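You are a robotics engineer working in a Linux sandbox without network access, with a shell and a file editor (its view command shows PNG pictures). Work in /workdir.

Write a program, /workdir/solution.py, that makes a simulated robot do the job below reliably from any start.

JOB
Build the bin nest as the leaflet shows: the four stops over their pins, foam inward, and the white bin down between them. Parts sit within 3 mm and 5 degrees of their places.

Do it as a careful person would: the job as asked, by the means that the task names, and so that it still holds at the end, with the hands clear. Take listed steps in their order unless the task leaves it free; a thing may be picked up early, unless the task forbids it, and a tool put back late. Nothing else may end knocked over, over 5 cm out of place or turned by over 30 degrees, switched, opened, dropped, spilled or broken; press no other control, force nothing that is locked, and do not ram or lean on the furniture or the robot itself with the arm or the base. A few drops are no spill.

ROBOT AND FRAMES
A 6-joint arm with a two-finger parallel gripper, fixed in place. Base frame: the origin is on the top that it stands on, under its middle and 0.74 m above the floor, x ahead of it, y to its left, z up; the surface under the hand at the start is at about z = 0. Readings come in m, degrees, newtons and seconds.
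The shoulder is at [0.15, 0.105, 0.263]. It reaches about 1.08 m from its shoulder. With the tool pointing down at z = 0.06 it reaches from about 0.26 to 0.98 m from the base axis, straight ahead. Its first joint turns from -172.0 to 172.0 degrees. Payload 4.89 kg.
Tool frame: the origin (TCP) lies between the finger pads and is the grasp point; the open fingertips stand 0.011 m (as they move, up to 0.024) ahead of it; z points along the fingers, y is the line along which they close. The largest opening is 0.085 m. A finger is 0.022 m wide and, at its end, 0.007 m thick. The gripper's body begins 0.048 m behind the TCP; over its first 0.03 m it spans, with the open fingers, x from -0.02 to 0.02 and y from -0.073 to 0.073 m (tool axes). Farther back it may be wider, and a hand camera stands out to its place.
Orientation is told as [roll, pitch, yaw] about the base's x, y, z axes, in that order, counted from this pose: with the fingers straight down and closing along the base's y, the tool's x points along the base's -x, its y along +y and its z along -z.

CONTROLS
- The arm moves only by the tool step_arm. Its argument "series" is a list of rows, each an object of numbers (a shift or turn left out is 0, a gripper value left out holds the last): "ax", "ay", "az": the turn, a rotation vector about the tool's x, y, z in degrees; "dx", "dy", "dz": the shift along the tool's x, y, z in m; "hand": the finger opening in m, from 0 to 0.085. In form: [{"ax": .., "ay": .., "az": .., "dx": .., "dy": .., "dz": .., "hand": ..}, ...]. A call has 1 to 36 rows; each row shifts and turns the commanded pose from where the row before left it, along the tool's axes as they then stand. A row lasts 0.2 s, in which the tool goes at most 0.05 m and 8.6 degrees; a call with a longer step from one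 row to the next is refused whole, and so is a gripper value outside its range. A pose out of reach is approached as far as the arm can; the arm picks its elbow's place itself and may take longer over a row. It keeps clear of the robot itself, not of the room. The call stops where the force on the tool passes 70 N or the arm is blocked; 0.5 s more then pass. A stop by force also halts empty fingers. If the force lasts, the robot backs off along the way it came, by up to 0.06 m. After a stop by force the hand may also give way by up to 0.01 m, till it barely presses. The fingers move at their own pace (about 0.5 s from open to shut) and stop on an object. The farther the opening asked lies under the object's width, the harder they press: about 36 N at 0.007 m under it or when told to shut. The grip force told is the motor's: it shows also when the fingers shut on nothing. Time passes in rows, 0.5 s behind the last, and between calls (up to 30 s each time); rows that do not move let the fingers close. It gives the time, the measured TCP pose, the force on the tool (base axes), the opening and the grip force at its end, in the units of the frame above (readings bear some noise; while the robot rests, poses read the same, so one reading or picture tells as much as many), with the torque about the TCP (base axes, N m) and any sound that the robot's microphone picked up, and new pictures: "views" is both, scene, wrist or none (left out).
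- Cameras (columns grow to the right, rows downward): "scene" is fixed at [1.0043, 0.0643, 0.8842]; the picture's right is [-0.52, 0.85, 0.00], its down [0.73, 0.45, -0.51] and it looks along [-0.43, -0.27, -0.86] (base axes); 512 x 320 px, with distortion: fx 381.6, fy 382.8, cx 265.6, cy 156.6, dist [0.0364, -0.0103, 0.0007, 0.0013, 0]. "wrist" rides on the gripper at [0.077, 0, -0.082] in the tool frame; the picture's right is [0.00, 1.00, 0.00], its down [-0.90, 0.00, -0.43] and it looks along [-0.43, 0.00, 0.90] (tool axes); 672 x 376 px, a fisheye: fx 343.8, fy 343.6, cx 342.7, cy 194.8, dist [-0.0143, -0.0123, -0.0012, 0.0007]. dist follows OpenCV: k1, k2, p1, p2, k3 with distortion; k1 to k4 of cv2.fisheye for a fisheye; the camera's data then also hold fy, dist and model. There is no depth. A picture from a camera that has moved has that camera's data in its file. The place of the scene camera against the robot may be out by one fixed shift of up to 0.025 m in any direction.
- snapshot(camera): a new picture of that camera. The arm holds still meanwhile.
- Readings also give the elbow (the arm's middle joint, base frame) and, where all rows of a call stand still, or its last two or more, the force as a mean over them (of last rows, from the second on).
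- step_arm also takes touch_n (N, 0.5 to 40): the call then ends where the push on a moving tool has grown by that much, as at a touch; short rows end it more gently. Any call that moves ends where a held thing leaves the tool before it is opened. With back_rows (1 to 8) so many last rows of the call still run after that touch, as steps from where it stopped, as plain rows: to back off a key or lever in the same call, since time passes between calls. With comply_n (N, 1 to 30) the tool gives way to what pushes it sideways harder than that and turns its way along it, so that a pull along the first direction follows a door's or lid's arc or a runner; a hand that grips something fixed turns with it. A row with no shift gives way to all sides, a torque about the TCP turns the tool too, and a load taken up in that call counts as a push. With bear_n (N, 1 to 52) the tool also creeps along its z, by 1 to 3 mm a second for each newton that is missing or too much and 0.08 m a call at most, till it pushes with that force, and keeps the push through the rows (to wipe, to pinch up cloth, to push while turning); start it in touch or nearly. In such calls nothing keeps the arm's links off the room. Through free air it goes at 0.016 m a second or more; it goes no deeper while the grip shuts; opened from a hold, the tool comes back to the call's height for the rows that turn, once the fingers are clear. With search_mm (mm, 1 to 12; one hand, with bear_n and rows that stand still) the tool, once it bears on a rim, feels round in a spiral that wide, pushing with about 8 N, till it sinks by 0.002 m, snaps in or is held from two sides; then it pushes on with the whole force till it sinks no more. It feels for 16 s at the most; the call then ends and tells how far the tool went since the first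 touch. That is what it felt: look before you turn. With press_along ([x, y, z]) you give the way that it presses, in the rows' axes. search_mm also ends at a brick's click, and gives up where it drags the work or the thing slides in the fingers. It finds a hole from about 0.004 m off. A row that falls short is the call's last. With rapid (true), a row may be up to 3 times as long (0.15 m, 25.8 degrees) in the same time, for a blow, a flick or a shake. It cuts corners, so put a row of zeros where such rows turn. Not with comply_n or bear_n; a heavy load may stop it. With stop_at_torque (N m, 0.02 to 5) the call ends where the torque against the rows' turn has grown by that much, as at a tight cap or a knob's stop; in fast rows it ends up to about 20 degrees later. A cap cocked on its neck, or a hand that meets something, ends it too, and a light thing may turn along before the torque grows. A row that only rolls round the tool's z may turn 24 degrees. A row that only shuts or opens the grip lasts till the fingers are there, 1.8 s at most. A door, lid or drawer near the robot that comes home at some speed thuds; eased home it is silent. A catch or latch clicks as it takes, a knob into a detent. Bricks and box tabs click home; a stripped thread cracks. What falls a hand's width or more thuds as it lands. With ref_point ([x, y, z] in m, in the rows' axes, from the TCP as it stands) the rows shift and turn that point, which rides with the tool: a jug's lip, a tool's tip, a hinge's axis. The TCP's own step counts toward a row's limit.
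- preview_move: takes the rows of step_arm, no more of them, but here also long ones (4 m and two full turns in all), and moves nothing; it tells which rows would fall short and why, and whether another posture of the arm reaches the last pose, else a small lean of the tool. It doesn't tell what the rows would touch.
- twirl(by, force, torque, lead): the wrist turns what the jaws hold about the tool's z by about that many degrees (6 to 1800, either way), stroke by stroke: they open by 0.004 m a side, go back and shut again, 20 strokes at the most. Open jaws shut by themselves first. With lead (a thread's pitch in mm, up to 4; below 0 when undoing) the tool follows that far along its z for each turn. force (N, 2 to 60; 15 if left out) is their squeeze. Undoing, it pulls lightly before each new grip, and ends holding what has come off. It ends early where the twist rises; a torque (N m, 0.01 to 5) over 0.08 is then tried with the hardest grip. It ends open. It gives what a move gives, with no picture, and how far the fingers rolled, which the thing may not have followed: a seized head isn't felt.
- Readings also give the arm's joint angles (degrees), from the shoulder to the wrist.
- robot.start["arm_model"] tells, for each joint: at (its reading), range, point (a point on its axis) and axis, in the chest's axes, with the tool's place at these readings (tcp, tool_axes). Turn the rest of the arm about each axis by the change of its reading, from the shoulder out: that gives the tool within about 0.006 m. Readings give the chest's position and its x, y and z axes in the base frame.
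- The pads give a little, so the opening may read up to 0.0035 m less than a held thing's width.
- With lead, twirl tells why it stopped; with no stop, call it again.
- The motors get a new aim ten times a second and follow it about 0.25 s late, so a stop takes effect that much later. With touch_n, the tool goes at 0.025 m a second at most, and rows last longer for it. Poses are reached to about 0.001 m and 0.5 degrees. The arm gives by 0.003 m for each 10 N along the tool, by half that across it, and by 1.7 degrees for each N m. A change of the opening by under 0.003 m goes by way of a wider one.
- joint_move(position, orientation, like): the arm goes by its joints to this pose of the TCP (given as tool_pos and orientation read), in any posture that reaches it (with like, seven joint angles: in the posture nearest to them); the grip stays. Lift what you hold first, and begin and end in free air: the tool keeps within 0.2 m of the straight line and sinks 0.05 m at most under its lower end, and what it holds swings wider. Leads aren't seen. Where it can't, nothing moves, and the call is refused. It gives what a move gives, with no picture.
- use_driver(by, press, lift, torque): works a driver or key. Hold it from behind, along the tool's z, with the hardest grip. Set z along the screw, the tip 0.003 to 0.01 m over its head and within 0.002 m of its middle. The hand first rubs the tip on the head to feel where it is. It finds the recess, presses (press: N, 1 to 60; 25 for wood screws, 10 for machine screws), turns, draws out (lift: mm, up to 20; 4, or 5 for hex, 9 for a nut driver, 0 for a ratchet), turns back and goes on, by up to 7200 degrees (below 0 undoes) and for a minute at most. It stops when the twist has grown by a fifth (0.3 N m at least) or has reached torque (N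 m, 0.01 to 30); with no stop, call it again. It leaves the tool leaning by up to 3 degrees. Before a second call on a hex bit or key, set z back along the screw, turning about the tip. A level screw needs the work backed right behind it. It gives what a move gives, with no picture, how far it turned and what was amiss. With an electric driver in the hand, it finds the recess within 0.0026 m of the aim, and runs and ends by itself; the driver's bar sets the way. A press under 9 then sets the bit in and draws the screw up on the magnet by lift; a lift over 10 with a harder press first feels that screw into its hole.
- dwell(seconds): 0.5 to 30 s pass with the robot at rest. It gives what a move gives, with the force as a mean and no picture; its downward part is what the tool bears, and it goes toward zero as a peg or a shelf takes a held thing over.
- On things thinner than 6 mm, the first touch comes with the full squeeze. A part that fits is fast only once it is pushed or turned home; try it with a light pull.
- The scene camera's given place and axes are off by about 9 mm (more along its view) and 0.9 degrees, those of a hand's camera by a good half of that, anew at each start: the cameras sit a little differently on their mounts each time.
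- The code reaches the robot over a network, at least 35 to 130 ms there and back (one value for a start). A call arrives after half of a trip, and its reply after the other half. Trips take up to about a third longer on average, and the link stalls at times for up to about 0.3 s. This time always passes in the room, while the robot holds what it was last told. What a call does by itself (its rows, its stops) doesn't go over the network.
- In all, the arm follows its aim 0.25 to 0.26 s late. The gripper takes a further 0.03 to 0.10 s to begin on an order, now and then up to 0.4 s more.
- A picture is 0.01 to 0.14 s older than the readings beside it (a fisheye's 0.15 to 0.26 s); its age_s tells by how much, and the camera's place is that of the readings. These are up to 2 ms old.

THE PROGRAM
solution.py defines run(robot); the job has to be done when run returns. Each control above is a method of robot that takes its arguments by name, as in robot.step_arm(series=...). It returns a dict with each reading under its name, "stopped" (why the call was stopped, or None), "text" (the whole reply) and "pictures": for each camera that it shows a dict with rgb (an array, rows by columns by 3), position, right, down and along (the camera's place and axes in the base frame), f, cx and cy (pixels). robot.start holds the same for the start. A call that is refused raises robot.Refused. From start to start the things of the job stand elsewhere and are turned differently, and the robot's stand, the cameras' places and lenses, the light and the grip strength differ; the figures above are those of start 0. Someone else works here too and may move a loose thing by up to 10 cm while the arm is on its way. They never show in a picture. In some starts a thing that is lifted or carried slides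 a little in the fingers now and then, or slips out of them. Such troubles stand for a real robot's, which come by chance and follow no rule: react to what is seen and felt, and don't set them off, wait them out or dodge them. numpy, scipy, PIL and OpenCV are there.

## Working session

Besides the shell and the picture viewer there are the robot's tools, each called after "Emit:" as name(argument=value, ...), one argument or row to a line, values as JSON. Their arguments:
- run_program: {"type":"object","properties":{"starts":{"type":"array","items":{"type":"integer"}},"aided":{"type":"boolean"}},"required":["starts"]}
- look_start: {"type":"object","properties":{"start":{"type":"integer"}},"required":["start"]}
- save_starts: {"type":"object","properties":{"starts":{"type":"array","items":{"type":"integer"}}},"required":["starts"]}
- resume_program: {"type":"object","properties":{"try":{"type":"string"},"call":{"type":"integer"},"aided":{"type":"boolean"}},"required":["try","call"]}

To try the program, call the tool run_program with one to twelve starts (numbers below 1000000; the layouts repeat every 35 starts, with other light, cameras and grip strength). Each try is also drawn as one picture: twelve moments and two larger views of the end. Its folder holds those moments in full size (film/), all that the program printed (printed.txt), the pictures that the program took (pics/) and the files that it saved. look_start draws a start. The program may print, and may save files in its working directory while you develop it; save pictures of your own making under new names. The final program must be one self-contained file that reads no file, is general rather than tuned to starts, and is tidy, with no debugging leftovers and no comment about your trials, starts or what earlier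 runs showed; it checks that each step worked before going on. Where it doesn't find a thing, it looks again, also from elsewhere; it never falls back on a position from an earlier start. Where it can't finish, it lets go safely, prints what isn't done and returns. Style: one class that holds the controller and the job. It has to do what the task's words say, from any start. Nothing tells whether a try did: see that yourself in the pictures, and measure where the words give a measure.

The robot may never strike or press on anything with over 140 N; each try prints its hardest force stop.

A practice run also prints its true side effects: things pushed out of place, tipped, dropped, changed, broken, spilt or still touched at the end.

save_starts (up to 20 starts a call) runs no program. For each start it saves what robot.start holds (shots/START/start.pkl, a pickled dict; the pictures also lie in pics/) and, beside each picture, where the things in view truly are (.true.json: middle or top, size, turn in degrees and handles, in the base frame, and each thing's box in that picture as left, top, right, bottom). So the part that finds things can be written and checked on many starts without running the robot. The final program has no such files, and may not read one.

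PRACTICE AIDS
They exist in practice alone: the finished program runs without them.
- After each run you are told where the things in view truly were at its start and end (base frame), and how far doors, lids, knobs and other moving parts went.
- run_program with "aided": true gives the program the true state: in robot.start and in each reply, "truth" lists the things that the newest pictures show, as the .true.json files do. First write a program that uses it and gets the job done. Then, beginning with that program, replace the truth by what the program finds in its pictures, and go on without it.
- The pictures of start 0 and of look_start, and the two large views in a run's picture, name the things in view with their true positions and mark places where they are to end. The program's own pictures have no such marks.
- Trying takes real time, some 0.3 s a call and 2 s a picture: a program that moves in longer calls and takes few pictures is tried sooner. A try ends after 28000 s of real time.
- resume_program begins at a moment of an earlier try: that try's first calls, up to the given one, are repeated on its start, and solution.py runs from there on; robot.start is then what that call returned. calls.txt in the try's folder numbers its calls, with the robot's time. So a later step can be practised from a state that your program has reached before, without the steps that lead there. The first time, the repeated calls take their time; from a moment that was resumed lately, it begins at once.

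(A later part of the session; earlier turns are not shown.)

Emit:
run_program(
  starts=[25,28,29,30,31],
  aided=true,
)

```text
start 25: the program ran to its end; ended at 1022 s after 418 calls; force stops 0; side effects: none; picture: runs/020_start25/film.png
truly, at the start (base frame, m): padded stop middle [0.686, -0.079, 0.017], turned -155.0 degrees; padded stop middle [0.856, -0.139, 0.017], turned -46.0 degrees; padded stop middle [0.744, -0.246, 0.017], turned 153.0 degrees; padded stop middle [0.339, -0.229, 0.017], turned -45.0 degrees; empty parts bin middle [0.247, -0.34, 0.033], turned 179.0 degrees; leaflet middle [0.558, -0.589, 0.133], turned 169.0 degrees; nest plate middle [0.55, -0.29, 0.012], turned 180.0 degrees
truly, at the end (base frame, m): padded stop middle [0.457, -0.29, 0.029], turned -180.0 degrees; padded stop middle [0.55, -0.38, 0.029], turned -90.0 degrees; padded stop middle [0.643, -0.29, 0.029], turned 0.0 degrees; padded stop middle [0.55, -0.2, 0.029], turned 90.0 degrees; empty parts bin middle [0.55, -0.29, 0.045], turned -180.0 degrees; nest plate middle [0.55, -0.29, 0.012], turned 180.0 degrees; leaflet middle [0.558, -0.589, 0.133], turned 169.0 degrees
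Setback: the fingers did not get hold of the stop.
Setback: the stop is not where it was.
Setback: TEST DROP stop at call 42 (0.0815 -0.1329 0.0589 yaw -80.1 tilt 14.3).
   STOPPED 65 stopped in row 20: the held thing left the tool; the commanded pose is now the measured one [-0.2, -0.2, 0.5]
Setback: the stop slipped out of the fingers.
Setback: TEST DROP stop at call 101 (-0.1424 0.1171 0.0739 yaw 69.0 tilt 43.9).
   STOPPED 120 stopped in row 10: the held thing left the tool; the commanded pose is now the measured one [0.3, -0.1, -0.4]
Setback: the stop slipped out of the fingers.
Setback: TEST DROP stop at call 219 (-0.0827 0.1187 0.0661 yaw -78.9 tilt 27.4).
Setback: TEST DROP stop at call 284 (-0.0353 -0.1194 0.0571 yaw 83.6 tilt 10.5).
Setback: TEST DROP stop at call 340 (0.1186 0.0123 0.0770 yaw -143.2 tilt 54.6).
The bin nest is built.
END calls 418 pics 82 t=1022 cpu 315

start 28: the program ran to its end; ended at 912 s after 362 calls; force stops 0; side effects: none; picture: runs/020_start28/film.png
truly, at the start (base frame, m): padded stop middle [0.747, -0.148, 0.017], turned 175.0 degrees; padded stop middle [0.906, -0.356, 0.017], turned -89.0 degrees; padded stop middle [0.793, -0.407, 0.017], turned 180.0 degrees; padded stop middle [0.317, -0.238, 0.017], turned 27.0 degrees; empty parts bin middle [0.29, -0.384, 0.033], turned -132.0 degrees; leaflet middle [0.517, -0.631, 0.133], turned 179.0 degrees; nest plate middle [0.55, -0.29, 0.012], turned 180.0 degrees
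truly, at the end (base frame, m): padded stop middle [0.55, -0.201, 0.029], turned 90.0 degrees; padded stop middle [0.643, -0.29, 0.029], turned 0.0 degrees; padded stop middle [0.55, -0.38, 0.029], turned -90.0 degrees; padded stop middle [0.457, -0.29, 0.029], turned -180.0 degrees; empty parts bin middle [0.55, -0.29, 0.045], turned 0.0 degrees; nest plate middle [0.55, -0.29, 0.012], turned -180.0 degrees; leaflet middle [0.517, -0.631, 0.133], turned 179.0 degrees
Setback: TEST DROP stop at call 26 (0.0006 0.1037 0.0726 yaw -65.7 tilt 44.1).
Setback: TEST DROP stop at call 128 (0.1347 -0.0535 0.0563 yaw 61.4 tilt 10.5).
Setback: TEST DROP stop at call 144 (0.0647 -0.1270 0.0662 yaw -78.5 tilt 34.2).
Setback: TEST DROP stop at call 162 (0.1334 -0.0424 0.0582 yaw 102.3 tilt 16.8).
Setback: TEST DROP stop at call 178 (-0.0965 0.0139 0.0575 yaw 122.6 tilt 12.0).
Setback: TEST DROP stop at call 192 (0.0322 -0.1299 0.0755 yaw 72.9 tilt 55.7).
Setback: the stop is not where it was.
The bin nest is built.
END calls 362 pics 71 t=912 cpu 310

start 29: the program ran to its end; ended at 827 s after 289 calls; force stops 0; side effects: none; picture: runs/020_start29/film.png
truly, at the start (base frame, m): padded stop middle [0.792, -0.15, 0.017], turned -151.0 degrees; padded stop middle [0.89, -0.252, 0.017], turned -87.0 degrees; padded stop middle [0.746, -0.32, 0.017], turned 144.0 degrees; padded stop middle [0.336, -0.231, 0.017], turned -22.0 degrees; empty parts bin middle [0.288, -0.353, 0.033], turned 160.0 degrees; nest plate middle [0.55, -0.29, 0.012], turned 180.0 degrees
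truly, at the end (base frame, m): padded stop middle [0.55, -0.38, 0.029], turned -90.0 degrees; padded stop middle [0.643, -0.29, 0.029], turned 0.0 degrees; padded stop middle [0.457, -0.29, 0.029], turned 180.0 degrees; padded stop middle [0.55, -0.201, 0.029], turned 90.0 degrees; empty parts bin middle [0.55, -0.291, 0.045], turned 180.0 degrees; nest plate middle [0.55, -0.29, 0.012], turned 180.0 degrees; leaflet middle [0.46, -0.566, 0.133], turned 177.0 degrees
Setback: TEST DROP stop at call 26 (0.0045 0.1234 0.0730 yaw 107.9 tilt 44.0).
Setback: the stop does not go down into its place.
   STOPPED 47 stopped in row 1: the held thing left the tool; the commanded pose is now the measured one [-0.1, -0.5, -0.9]
   STOPPED 62 stopped in row 14: the held thing left the tool; the commanded pose is now the measured one [-0.1, 0.2, 0.1]
Setback: the stop slipped out of the fingers.
Setback: TEST DROP stop at call 76 (-0.0565 0.1247 0.0791 yaw 92.8 tilt 63.9).
Setback: TEST DROP stop at call 91 (-0.0819 0.1198 0.0616 yaw 92.2 tilt 19.3).
   STOPPED 127 stopped in row 3: the held thing left the tool; the commanded pose is now the measured one [0.6, -0.2, -0.1]
Setback: the stop slipped out of the fingers.
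Setback: TEST DROP stop at call 161 (-0.1191 0.0142 0.0698 yaw -95.9 tilt 37.5).
Setback: TEST DROP stop at call 196 (-0.1068 0.0149 0.0663 yaw 177.0 tilt 29.8).
Setback: TEST DROP stop at call 213 (0.1338 -0.0761 0.0592 yaw -67.3 tilt 14.2).
The bin nest is built.
END calls 289 pics 62 t=827 cpu 301

start 30: the program ran to its end; ended at 862 s after 273 calls; force stops 0; side effects: none; picture: runs/020_start30/film.png
truly, at the start (base frame, m): padded stop middle [0.761, -0.012, 0.017], turned -151.0 degrees; padded stop middle [0.864, -0.043, 0.017], turned 37.0 degrees; padded stop middle [0.753, -0.103, 0.017], turned -178.0 degrees; padded stop middle [0.407, 0.017, 0.017], turned 24.0 degrees; empty parts bin middle [0.292, -0.257, 0.033], turned -150.0 degrees; nest plate middle [0.55, -0.19, 0.012], turned 180.0 degrees
truly, at the end (base frame, m): padded stop middle [0.457, -0.19, 0.029], turned -180.0 degrees; padded stop middle [0.485, -0.038, 0.023], turned 131.0 degrees; padded stop middle [0.55, -0.101, 0.029], turned 90.0 degrees; padded stop middle [0.549, -0.19, 0.041], turned 156.0 degrees; empty parts bin middle [0.292, -0.257, 0.033], turned -150.0 degrees; nest plate middle [0.55, -0.19, 0.012], turned 180.0 degrees; leaflet middle [0.539, -0.504, 0.133], turned -177.0 degrees
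Setback: TEST DROP stop at call 46 (0.1359 -0.0364 0.0700 yaw 80.1 tilt 36.8).
Setback: TEST DROP stop at call 80 (0.1224 0.1133 0.0594 yaw 177.8 tilt 13.7).
Setback: TEST DROP stop at call 103 (0.0844 -0.0020 0.0611 yaw 8.7 tilt 17.1).
Setback: TEST DROP stop at call 118 (0.0051 0.0946 0.0686 yaw 173.8 tilt 34.4).
Setback: the stop is not where it was.
Setback: the stop is not where it was.
Setback: the stop is not where it was.
Setback: the stop is not where it was.
Setback: TEST DROP stop at call 194 (-0.0682 0.1212 0.0733 yaw 148.9 tilt 45.5).
Setback: TEST DROP stop at call 207 (-0.0962 0.0044 0.0569 yaw 5.1 tilt 10.0).
Setback: the stop does not go down into its place.
Not done: only 2 of the four stops are on their pins and the bin is not in the nest.
END calls 273 pics 64 t=862 cpu 349

start 31: the program ran to its end; ended at 433 s after 139 calls; force stops 0; side effects: none; picture: runs/020_start31/film.png
truly, at the start (base frame, m): padded stop middle [0.311, -0.168, 0.017], turned -74.0 degrees; padded stop middle [0.372, 0.035, 0.017], turned 36.0 degrees; padded stop middle [0.439, -0.034, 0.017], turned 24.0 degrees; padded stop middle [0.628, -0.463, 0.017], turned -56.0 degrees; empty parts bin middle [0.854, -0.336, 0.033], turned -50.0 degrees; nest plate middle [0.594, -0.184, 0.012], turned -45.0 degrees
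truly, at the end (base frame, m): padded stop middle [0.311, -0.168, 0.017], turned -74.0 degrees; padded stop middle [0.657, -0.121, 0.029], turned 45.0 degrees; padded stop middle [0.521, -0.017, 0.015], turned -126.0 degrees; padded stop middle [0.487, -0.049, 0.015], turned -120.0 degrees; empty parts bin middle [0.854, -0.336, 0.033], turned -50.0 degrees; nest plate middle [0.594, -0.184, 0.012], turned -45.0 degrees; leaflet middle [0.797, 0.042, 0.133], turned -45.0 degrees
Setback: TEST DROP stop at call 27 (0.0006 0.1216 0.0768 yaw -86.0 tilt 57.0).
Setback: TEST DROP stop at call 41 (0.1326 -0.0934 0.0748 yaw 125.7 tilt 50.9).
Setback: TEST DROP stop at call 97 (0.1357 -0.0368 0.0610 yaw 96.1 tilt 17.0).
Setback: TEST DROP stop at call 111 (0.1360 -0.0739 0.0599 yaw 77.2 tilt 15.5).
Setback: the hand finds no way to take the stop.
Setback: the hand finds no way to take the stop.
Setback: the hand finds no way to take the stop.
Setback: the hand finds no way to take the stop.
Setback: the hand finds no way to take the stop.
Setback: the hand finds no way to take the stop.
Setback: the hand finds no way to take the stop.
Setback: the hand finds no way to take the stop.
Setback: the hand finds no way to take the stop.
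Setback: the hand finds no way to take the stop.
Setback: the hand finds no way to take the stop.
Setback: the hand finds no way to take the stop.
Setback: the hand finds no way to take the stop.
Setback: the hand finds no way to take the stop.
Setback: the hand finds no way to take the stop.
Setback: the hand finds no way to take the stop.
Setback: the hand finds no way to take the stop.
Setback: the hand finds no way to take the stop.
Not done: only 1 of the four stops are on their pins and the bin is not in the nest.
END calls 139 pics 36 t=433 cpu 163
```

```bash
cd /workdir && wc -l src/*.py && ls runs | tail -20 && cat mk.sh && cat src/a_geometry.py
```

```text
  298 src/a_geometry.py
  393 src/b_vision.py
  110 src/c_arm.py
  553 src/d_job.py
   78 src/z_dev.py
 1432 total
014_start21
015_start21
016_start21
017_start21
018_start17
018_start18
018_start19
018_start20
018_start21
019_start22
019_start23
019_start24
019_start25
019_start26
019_start27
020_start25
020_start28
020_start29
020_start30
020_start31
#!/bin/bash
# mk.sh final | dev [extra file]
cd /workdir
cat src/[a-d]_*.py > solution.py
[ "$1" = dev ] && cat src/z_dev.py $2 >> solution.py
python3 -c "import solution"
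"""Builds the bin nest: four padded stops over their pins, foam inward, then the bin between them.

Lengths are in metres and angles in degrees. A pose is a 4 x 4 matrix in the base frame unless
its name says otherwise. Things are found by fitting their known shapes to the pictures.
"""

from contextlib import suppress
from itertools import product
from types import SimpleNamespace

import cv2
import numpy as np
from numpy.linalg import inv, norm
from scipy.optimize import least_squares
from scipy.spatial.transform import Rotation


# ---------------------------------------------------------------- poses

def shift(x=0.0, y=0.0, z=0.0):
    pose = np.eye(4)
    pose[:3, 3] = x, y, z
    return pose


def turn(x=0.0, y=0.0, z=0.0):
    """The pose that turns by this rotation vector."""
    pose = np.eye(4)
    pose[:3, :3] = cv2.Rodrigues(np.radians([x, y, z]))[0]
    return pose


def turn_of(pose):
    return Rotation.from_matrix(pose[:3, :3]).as_rotvec(degrees=True)


def about(point, rotation):
    """The rotation, carried out about this point."""
    return shift(*point) @ rotation @ shift(*-np.asarray(point))


def placed(pose, points):
    return points @ pose[:3, :3].T + pose[:3, 3]


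def gap(a, b):
    """The distance and the angle between two poses."""
    return norm(a[:3, 3] - b[:3, 3]), norm(turn_of(inv(a) @ b))


def heading(vector):
    return np.degrees(np.arctan2(vector[1], vector[0]))


def levelled(pose):
    """The pose, standing straight on the bench."""
    return shift(*pose[:2, 3]) @ turn(z=heading(pose[:3, 0]))


def ramp(value, low, high):
    return np.clip((value - low) / (high - low), 0, 1)


def changed(record, **fields):
    return SimpleNamespace(**{**vars(record), **fields})


def line(start, goal, stride, swing):
    """Poses from start (left out) to goal, at most stride and swing apart."""
    move, rotation = goal[:3, 3] - start[:3, 3], turn_of(inv(start) @ goal)
    count = int(max(1, np.ceil(norm(move) / stride), np.ceil(norm(rotation) / swing)))
    return [shift(*move * t) @ start @ turn(*rotation * t) for t in np.arange(1, count + 1) / count]


FINGERS_DOWN = np.diag([-1.0, 1.0, -1.0, 1.0])


# ---------------------------------------------------------------- shapes

def prism(profile, y0, y1):
    """A convex solid with this x-z profile: its bounding planes (normal, offset) and corners."""
    profile = np.array(profile, float)
    planes = [[0, -1, 0, -y0], [0, 1, 0, y1]]
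    for a, b in zip(profile, np.roll(profile, -1, axis=0)):
        normal = np.array([b[1] - a[1], a[0] - b[0]]) / norm(b - a)
        normal *= np.sign(normal @ (a - profile.mean(0)))
        planes.append([normal[0], 0, normal[1], normal @ a])
    corners = [[x, y, z] for x, z in profile for y in (y0, y1)]
    return SimpleNamespace(planes=np.array(planes), corners=np.array(corners))


def box(x0, x1, y0, y1, z0, z1):
    return prism([(x0, z0), (x1, z0), (x1, z1), (x0, z1)], min(y0, y1), max(y0, y1))


def placed_solids(pose, solids):
    out = []
    for solid in solids:
        normals = solid.planes[:, :3] @ pose[:3, :3].T
        planes = np.c_[normals, solid.planes[:, 3] + normals @ pose[:3, 3]]
        out.append(SimpleNamespace(planes=planes, corners=placed(pose, solid.corners)))
    return out


def distance(points, solids):
    """A lower bound of each point's distance from the solids; negative inside."""
    out = np.full(points.shape[:-1], np.inf)
    for solid in solids:
        out = np.minimum(out, (points @ solid.planes[:, :3].T - solid.planes[:, 3]).max(-1))
    return out


def swollen(solids, margin):
    return [SimpleNamespace(planes=solid.planes + [0, 0, 0, margin], corners=solid.corners) for solid in solids]


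def clearance(balls, solids):
    """The least distance between these balls (x, y, z, radius) and the solids."""
    return (distance(balls[:, :3], solids) - balls[:, 3]).min()


def rise_over(balls, solids):
    """How far each set of balls has to rise to pass over the solids."""
    rise = np.zeros(balls.shape[:-1])
    for solid in solids:
        up = solid.planes[:, 2]
        slack = solid.planes[:, 3] + balls[..., 3:] - balls[..., :3] @ solid.planes[:, :3].T
        cut = slack / np.where(abs(up) < 1e-6, 1e-6, up)
        enter, leave = cut[..., up <= -1e-6].max(-1), cut[..., up > -1e-6].min(-1)
        rise = np.maximum(rise, np.where(leave > enter, leave, 0))
    return rise.max(-1)


def hidden(points, eye, solids):
    """Which of the points the solids hide from the eye."""
    out = np.zeros(len(points), bool)
    for solid in solids:
        normals, offsets = solid.planes[:, :3], solid.planes[:, 3] - 0.0003
        rate = (eye - points) @ normals.T
        cut = (offsets - points @ normals.T) / np.where(abs(rate) < 1e-12, 1e-12, rate)
        enter = np.where(rate <= -1e-12, cut, 0).max(1)
        leave = np.where(rate > -1e-12, cut, 1).min(1)
        out |= np.maximum(enter, 0) < np.minimum(leave, 1)
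    return out


def loop(corners):
    return list(zip(corners, corners[1:] + corners[:1]))


def rectangle(length, width, z):
    return loop([(a * length / 2, b * width / 2, z) for a, b in ((1, 1), (-1, 1), (-1, -1), (1, -1))])


def circle(x, z, radius):
    angles = np.arange(10) * np.pi / 5
    return loop([(x + radius * np.cos(a), radius * np.sin(a), z) for a in angles])


def wire(profile, width):
    """The edges of an x-z profile drawn out along y."""
    near, far = ([(x, y, z) for x, z in profile] for y in (-width / 2, width / 2))
    return loop(near) + loop(far) + list(zip(near, far))


def along_edges(edges, spacing):
    """Points along the edges, and the edges' directions there."""
    points, directions = [], []
    for a, b in np.array(edges):
        count = max(1, round(norm(b - a) / spacing))
        points += [a + (b - a) * (i + 0.5) / count for i in range(count)]
        directions += [(b - a) / norm(b - a)] * count
    return np.array(points), np.array(directions)


def grid(xs, ys, zs):
    return np.array(list(product(xs, ys, zs)), float)


def shape(solids, edges, spacing, patches=(), **traits):
    """A thing as it takes up room and as it is seen: its edges, and patches (colour, facing, points).

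    A patch with a facing shows its colour only while it faces up; else it mirrors the bench.
    """
    points, directions = along_edges(edges, spacing)
    hull = np.vstack([solid.corners for solid in solids] + [points[::2]])
    return SimpleNamespace(**{**dict(solids=solids, points=points, directions=directions, patches=patches, hull=hull),
                              **traits})


def grips(pinch, width, pitches, backs, cost, flip_cost):
    """The ways to close the fingers on a pinch (a pose with y across the part and z into it)."""
    return [SimpleNamespace(pose=pinch @ turn(y=pitch) @ turn(z=180 * flip) @ shift(z=-back), width=width, back=back,
                            cost=cost + flip * flip_cost + 2000 * (back - backs[0]))
            for pitch, flip, back in product(pitches, (0, 1), backs)]


# ---------------------------------------------------------------- the things of the job
# Of a part, key is the point that has to meet its seat, entry how far above the seat it first
# meets the pins or the foam, and lookalikes the turns after which it looks much the same.

PLATE_TOP, PIN_TOP = 0.012, 0.024

# The stop stands on z = 0 with its foot toward +x and its foam toward -x.
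STOP_WIDTH = 0.0284
STOP_HOLES = np.array([[0.0061, 0, 0], [0.0201, 0, 0]])
FOAM_MIDDLE = np.array([-0.0179, 0, 0.016])
FOAM_PROFILE = [(-0.0286, 0.0007), (-0.0072, 0.0007), (-0.0072, 0.0312), (-0.0257, 0.0312), (-0.0286, 0.0277)]
BRACKET_PROFILE = [(-0.0072, 0), (0.0285, 0), (0.0285, 0.005), (-0.0021, 0.005), (-0.0021, 0.0333),
                   (-0.0072, 0.0333)]
ACROSS, SIDES, ALONG_FOOT = (-0.009, 0, 0.009), (-STOP_WIDTH / 2, STOP_WIDTH / 2), (0.002, 0.009, 0.016, 0.024)
ALL_ROUND = np.arange(-180, 180, 7.5)
# The ways in which a stop can lie, as the direction in it that then points down.
RESTS = {'upright': (0, 0, -1), 'left side': (0, 1, 0), 'right side': (0, -1, 0), 'foam': (-1, 0, 0),
         'top': (-0.113, 0, 0.994), 'ends': (0.679, 0, 0.734)}
# Directions all round, for a stop that leans on something.
LEANS = [turn(y=pitch)[:3, :3] @ turn(x=roll)[:3, 2] for roll in range(-72, 73, 18)
         for pitch in np.linspace(0, 360, round(24 * np.cos(np.radians(roll))), endpoint=False)]
# The rests that a quarter turn in the fingers leads to on the way to standing upright.
NEXT_REST = {'left side': 'upright', 'right side': 'upright', 'foam': 'upright', 'top': 'foam', 'ends': 'top'}
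STOP = shape(
    [prism(FOAM_PROFILE, *SIDES), box(-0.0072, -0.0021, *SIDES, 0, 0.0333), box(-0.0072, 0.0285, *SIDES, 0, 0.005)],
    wire(FOAM_PROFILE, STOP_WIDTH) + wire(BRACKET_PROFILE, STOP_WIDTH)
    + [edge for x, z in product(STOP_HOLES[:, 0], (0, 0.005)) for edge in circle(x, z, 0.0036)],
    0.003,
    [('dark', None, np.vstack([grid((-0.023, -0.017, -0.011), ACROSS, (0.0007, 0.0312)),
                               grid((-0.023, -0.017, -0.011), SIDES, (0.006, 0.016, 0.026)),
                               grid((-0.0286,), ACROSS, (0.006, 0.015, 0.024))])),
     ('bare', (0, 0, 1), np.vstack([grid(ALONG_FOOT, ACROSS[::2], (0.005,)), grid((-0.0046,), ACROSS, (0.0333,))])),
     ('bare', (0, 0, -1), grid((-0.004, *ALONG_FOOT), ACROSS[::2], (0,))),
     ('bare', (1, 0, 0), np.vstack([grid((-0.0021,), ACROSS, (0.012, 0.026)), grid((0.0285,), ACROSS, (0.0025,))]))]
    + [('bare', (0, np.sign(y), 0), np.vstack([grid(ALONG_FOOT, (y,), (0.0025,)),
                                               grid((-0.0046,), (y,), (0.003, 0.012, 0.021, 0.03))])) for y in SIDES],
    name='stop', middle=FOAM_MIDDLE, key=STOP_HOLES.mean(0), entry=PIN_TOP - PLATE_TOP, lookalikes=(0,), rests=RESTS,
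    grips=grips(shift(-0.010, 0, 0.0155) @ turn(x=180), STOP_WIDTH, ALL_ROUND, (0.0115, 0.0165, 0.0215), 0, 30)
    + grips(shift(-0.0154, 0, 0.020) @ turn(z=90) @ turn(x=180), 0.0265, ALL_ROUND, (0.0115, 0.018), 40, 0))

BIN_LENGTH, BIN_WIDTH, BIN_HEIGHT, BIN_WALL, BIN_FLOOR = 0.127, 0.120, 0.066, 0.006, 0.0097
BIN_RIM = along_edges(rectangle(BIN_LENGTH - BIN_WALL, BIN_WIDTH - BIN_WALL, BIN_HEIGHT), 0.02)[0]
BIN_EDGES = (rectangle(0.1264, 0.1194, 0.0653) + rectangle(0.1151, 0.1081, 0.0653) + rectangle(0.1262, 0.1194, 0.0003)
             + rectangle(0.1151, 0.1081, BIN_FLOOR)
             + [((x, y, 0), (x, y, 0.0653)) for x, y in product((-0.0632, 0.0632), (-0.0597, 0.0597))])
BIN = shape(
    [box(s * 0.0575, s * 0.0632, -0.0597, 0.0597, 0, 0.0653) for s in (-1, 1)]
    + [box(-0.0632, 0.0632, s * 0.054, s * 0.0597, 0, 0.0653) for s in (-1, 1)]
    + [box(-0.0632, 0.0632, -0.0597, 0.0597, 0, BIN_FLOOR)],
    BIN_EDGES, 0.006, [('bare', None, BIN_RIM)],
    hull=np.vstack([*np.array(BIN_EDGES), along_edges(BIN_EDGES, 0.012)[0],
                    grid(np.linspace(-0.05, 0.05, 6), np.linspace(-0.05, 0.05, 6), (0,))]),
    name='bin', middle=np.array([0, 0, BIN_HEIGHT / 2]), key=np.zeros(3), entry=0.034, lookalikes=(0, 90),
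    rests={'upright': RESTS['upright']},
    grips=[grip for way, across in ((0, BIN_WIDTH), (90, BIN_LENGTH), (180, BIN_WIDTH), (270, BIN_LENGTH))
           for grip in grips(turn(z=way) @ shift(0, (across - BIN_WALL) / 2, BIN_HEIGHT - 0.012) @ turn(x=180),
                             BIN_WALL, (0, -10, 10, -25, 25), (0.012,), 0, 0)])

# For each stop: the way in which its foot points on the plate, and how far out its inner pin stands.
PIN_PAIRS = ((0, 0.0995), (90, 0.096), (180, 0.0995), (270, 0.096))
SEATS = [turn(z=way) @ shift(x=out - STOP_HOLES[0, 0], z=PLATE_TOP) for way, out in PIN_PAIRS]
BIN_SEATS = [shift(z=PLATE_TOP) @ turn(z=way) for way in (0, 180)]
PIN_TIPS = np.vstack([placed(seat, STOP_HOLES + [0, 0, 0.0112]) for seat in SEATS])
PIN_SOLIDS = [solid for seat in SEATS
              for solid in placed_solids(seat, [box(0.003, 0.023, -0.003, 0.003, 0, PIN_TOP - PLATE_TOP)])]
PLATE = shape([box(-0.1344, 0.1344, -0.1244, 0.1244, 0, 0.0111)], rectangle(0.2688, 0.2488, 0.0111), 0.008)


def on_leaflet(x, z):
    """The point of the leaflet's slanting face at this x and height."""
    return x, -0.0985 + 0.585 * z, z


LEAFLET = shape(
    placed_solids(turn(z=90), [prism([(-0.0985, 0), (0.1, 0), (0.1, 0.265), (0.0566, 0.265)], -0.211, 0.211)]),
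    loop([on_leaflet(x, z) for x, z in ((-0.211, 0.0045), (0.211, 0.0045), (0.211, 0.265), (-0.211, 0.265))]), 0.012)

# What a coarse search expects around each thing: (colour, weight, points that all lie at one height).
PLATE_PROBES = [('grey', 1, grid(np.linspace(-0.11, 0.11, 3), np.linspace(-0.1, 0.1, 3), (PLATE_TOP,))),
                ('grey', 1, along_edges(rectangle(0.25, 0.23, PLATE_TOP), 0.04)[0]),
                ('green', 2, along_edges(rectangle(0.30, 0.28, 0.004), 0.04)[0])]
RIM_PROBES = [('ridge', 1, along_edges(rectangle(BIN_LENGTH - BIN_WALL, BIN_WIDTH - BIN_WALL, 0), 0.012)[0])]
LEAFLET_PROBES = [
    (colour, weight, np.array([on_leaflet(x, z) for x in xs])) for colour, weight, xs, z in
    [('white', 3, np.linspace(-0.19, 0.19, 9), 0.014), ('dull', 3, np.linspace(-0.19, 0.19, 9), -0.012),
     ('white', 2, np.linspace(-0.19, 0.19, 9), 0.252), ('dull', 2, np.linspace(-0.19, 0.19, 9), 0.282)]
    + [(colour, 1, (-x, x), z) for colour, x in (('white', 0.198), ('dull', 0.228)) for z in (0.05, 0.12, 0.19)]]


def lying_pose(down):
    """The pose of a stop that lies on z = 0 with this direction in it pointing down, its foam above the origin."""
    pose = np.eye(4)
    pose[:3, :3] = Rotation.align_vectors([[0, 0, -1]], [down])[0].as_matrix()
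    x, y, _ = placed(pose, FOAM_MIDDLE)
    return shift(-x, -y, -placed(pose, STOP.hull)[:, 2].min()) @ pose


def rest_of(thing, pose):
    """The rest that a thing's pose comes nearest to."""
    return max(thing.rests, key=lambda rest: -pose[2, :3] @ thing.rests[rest])
```

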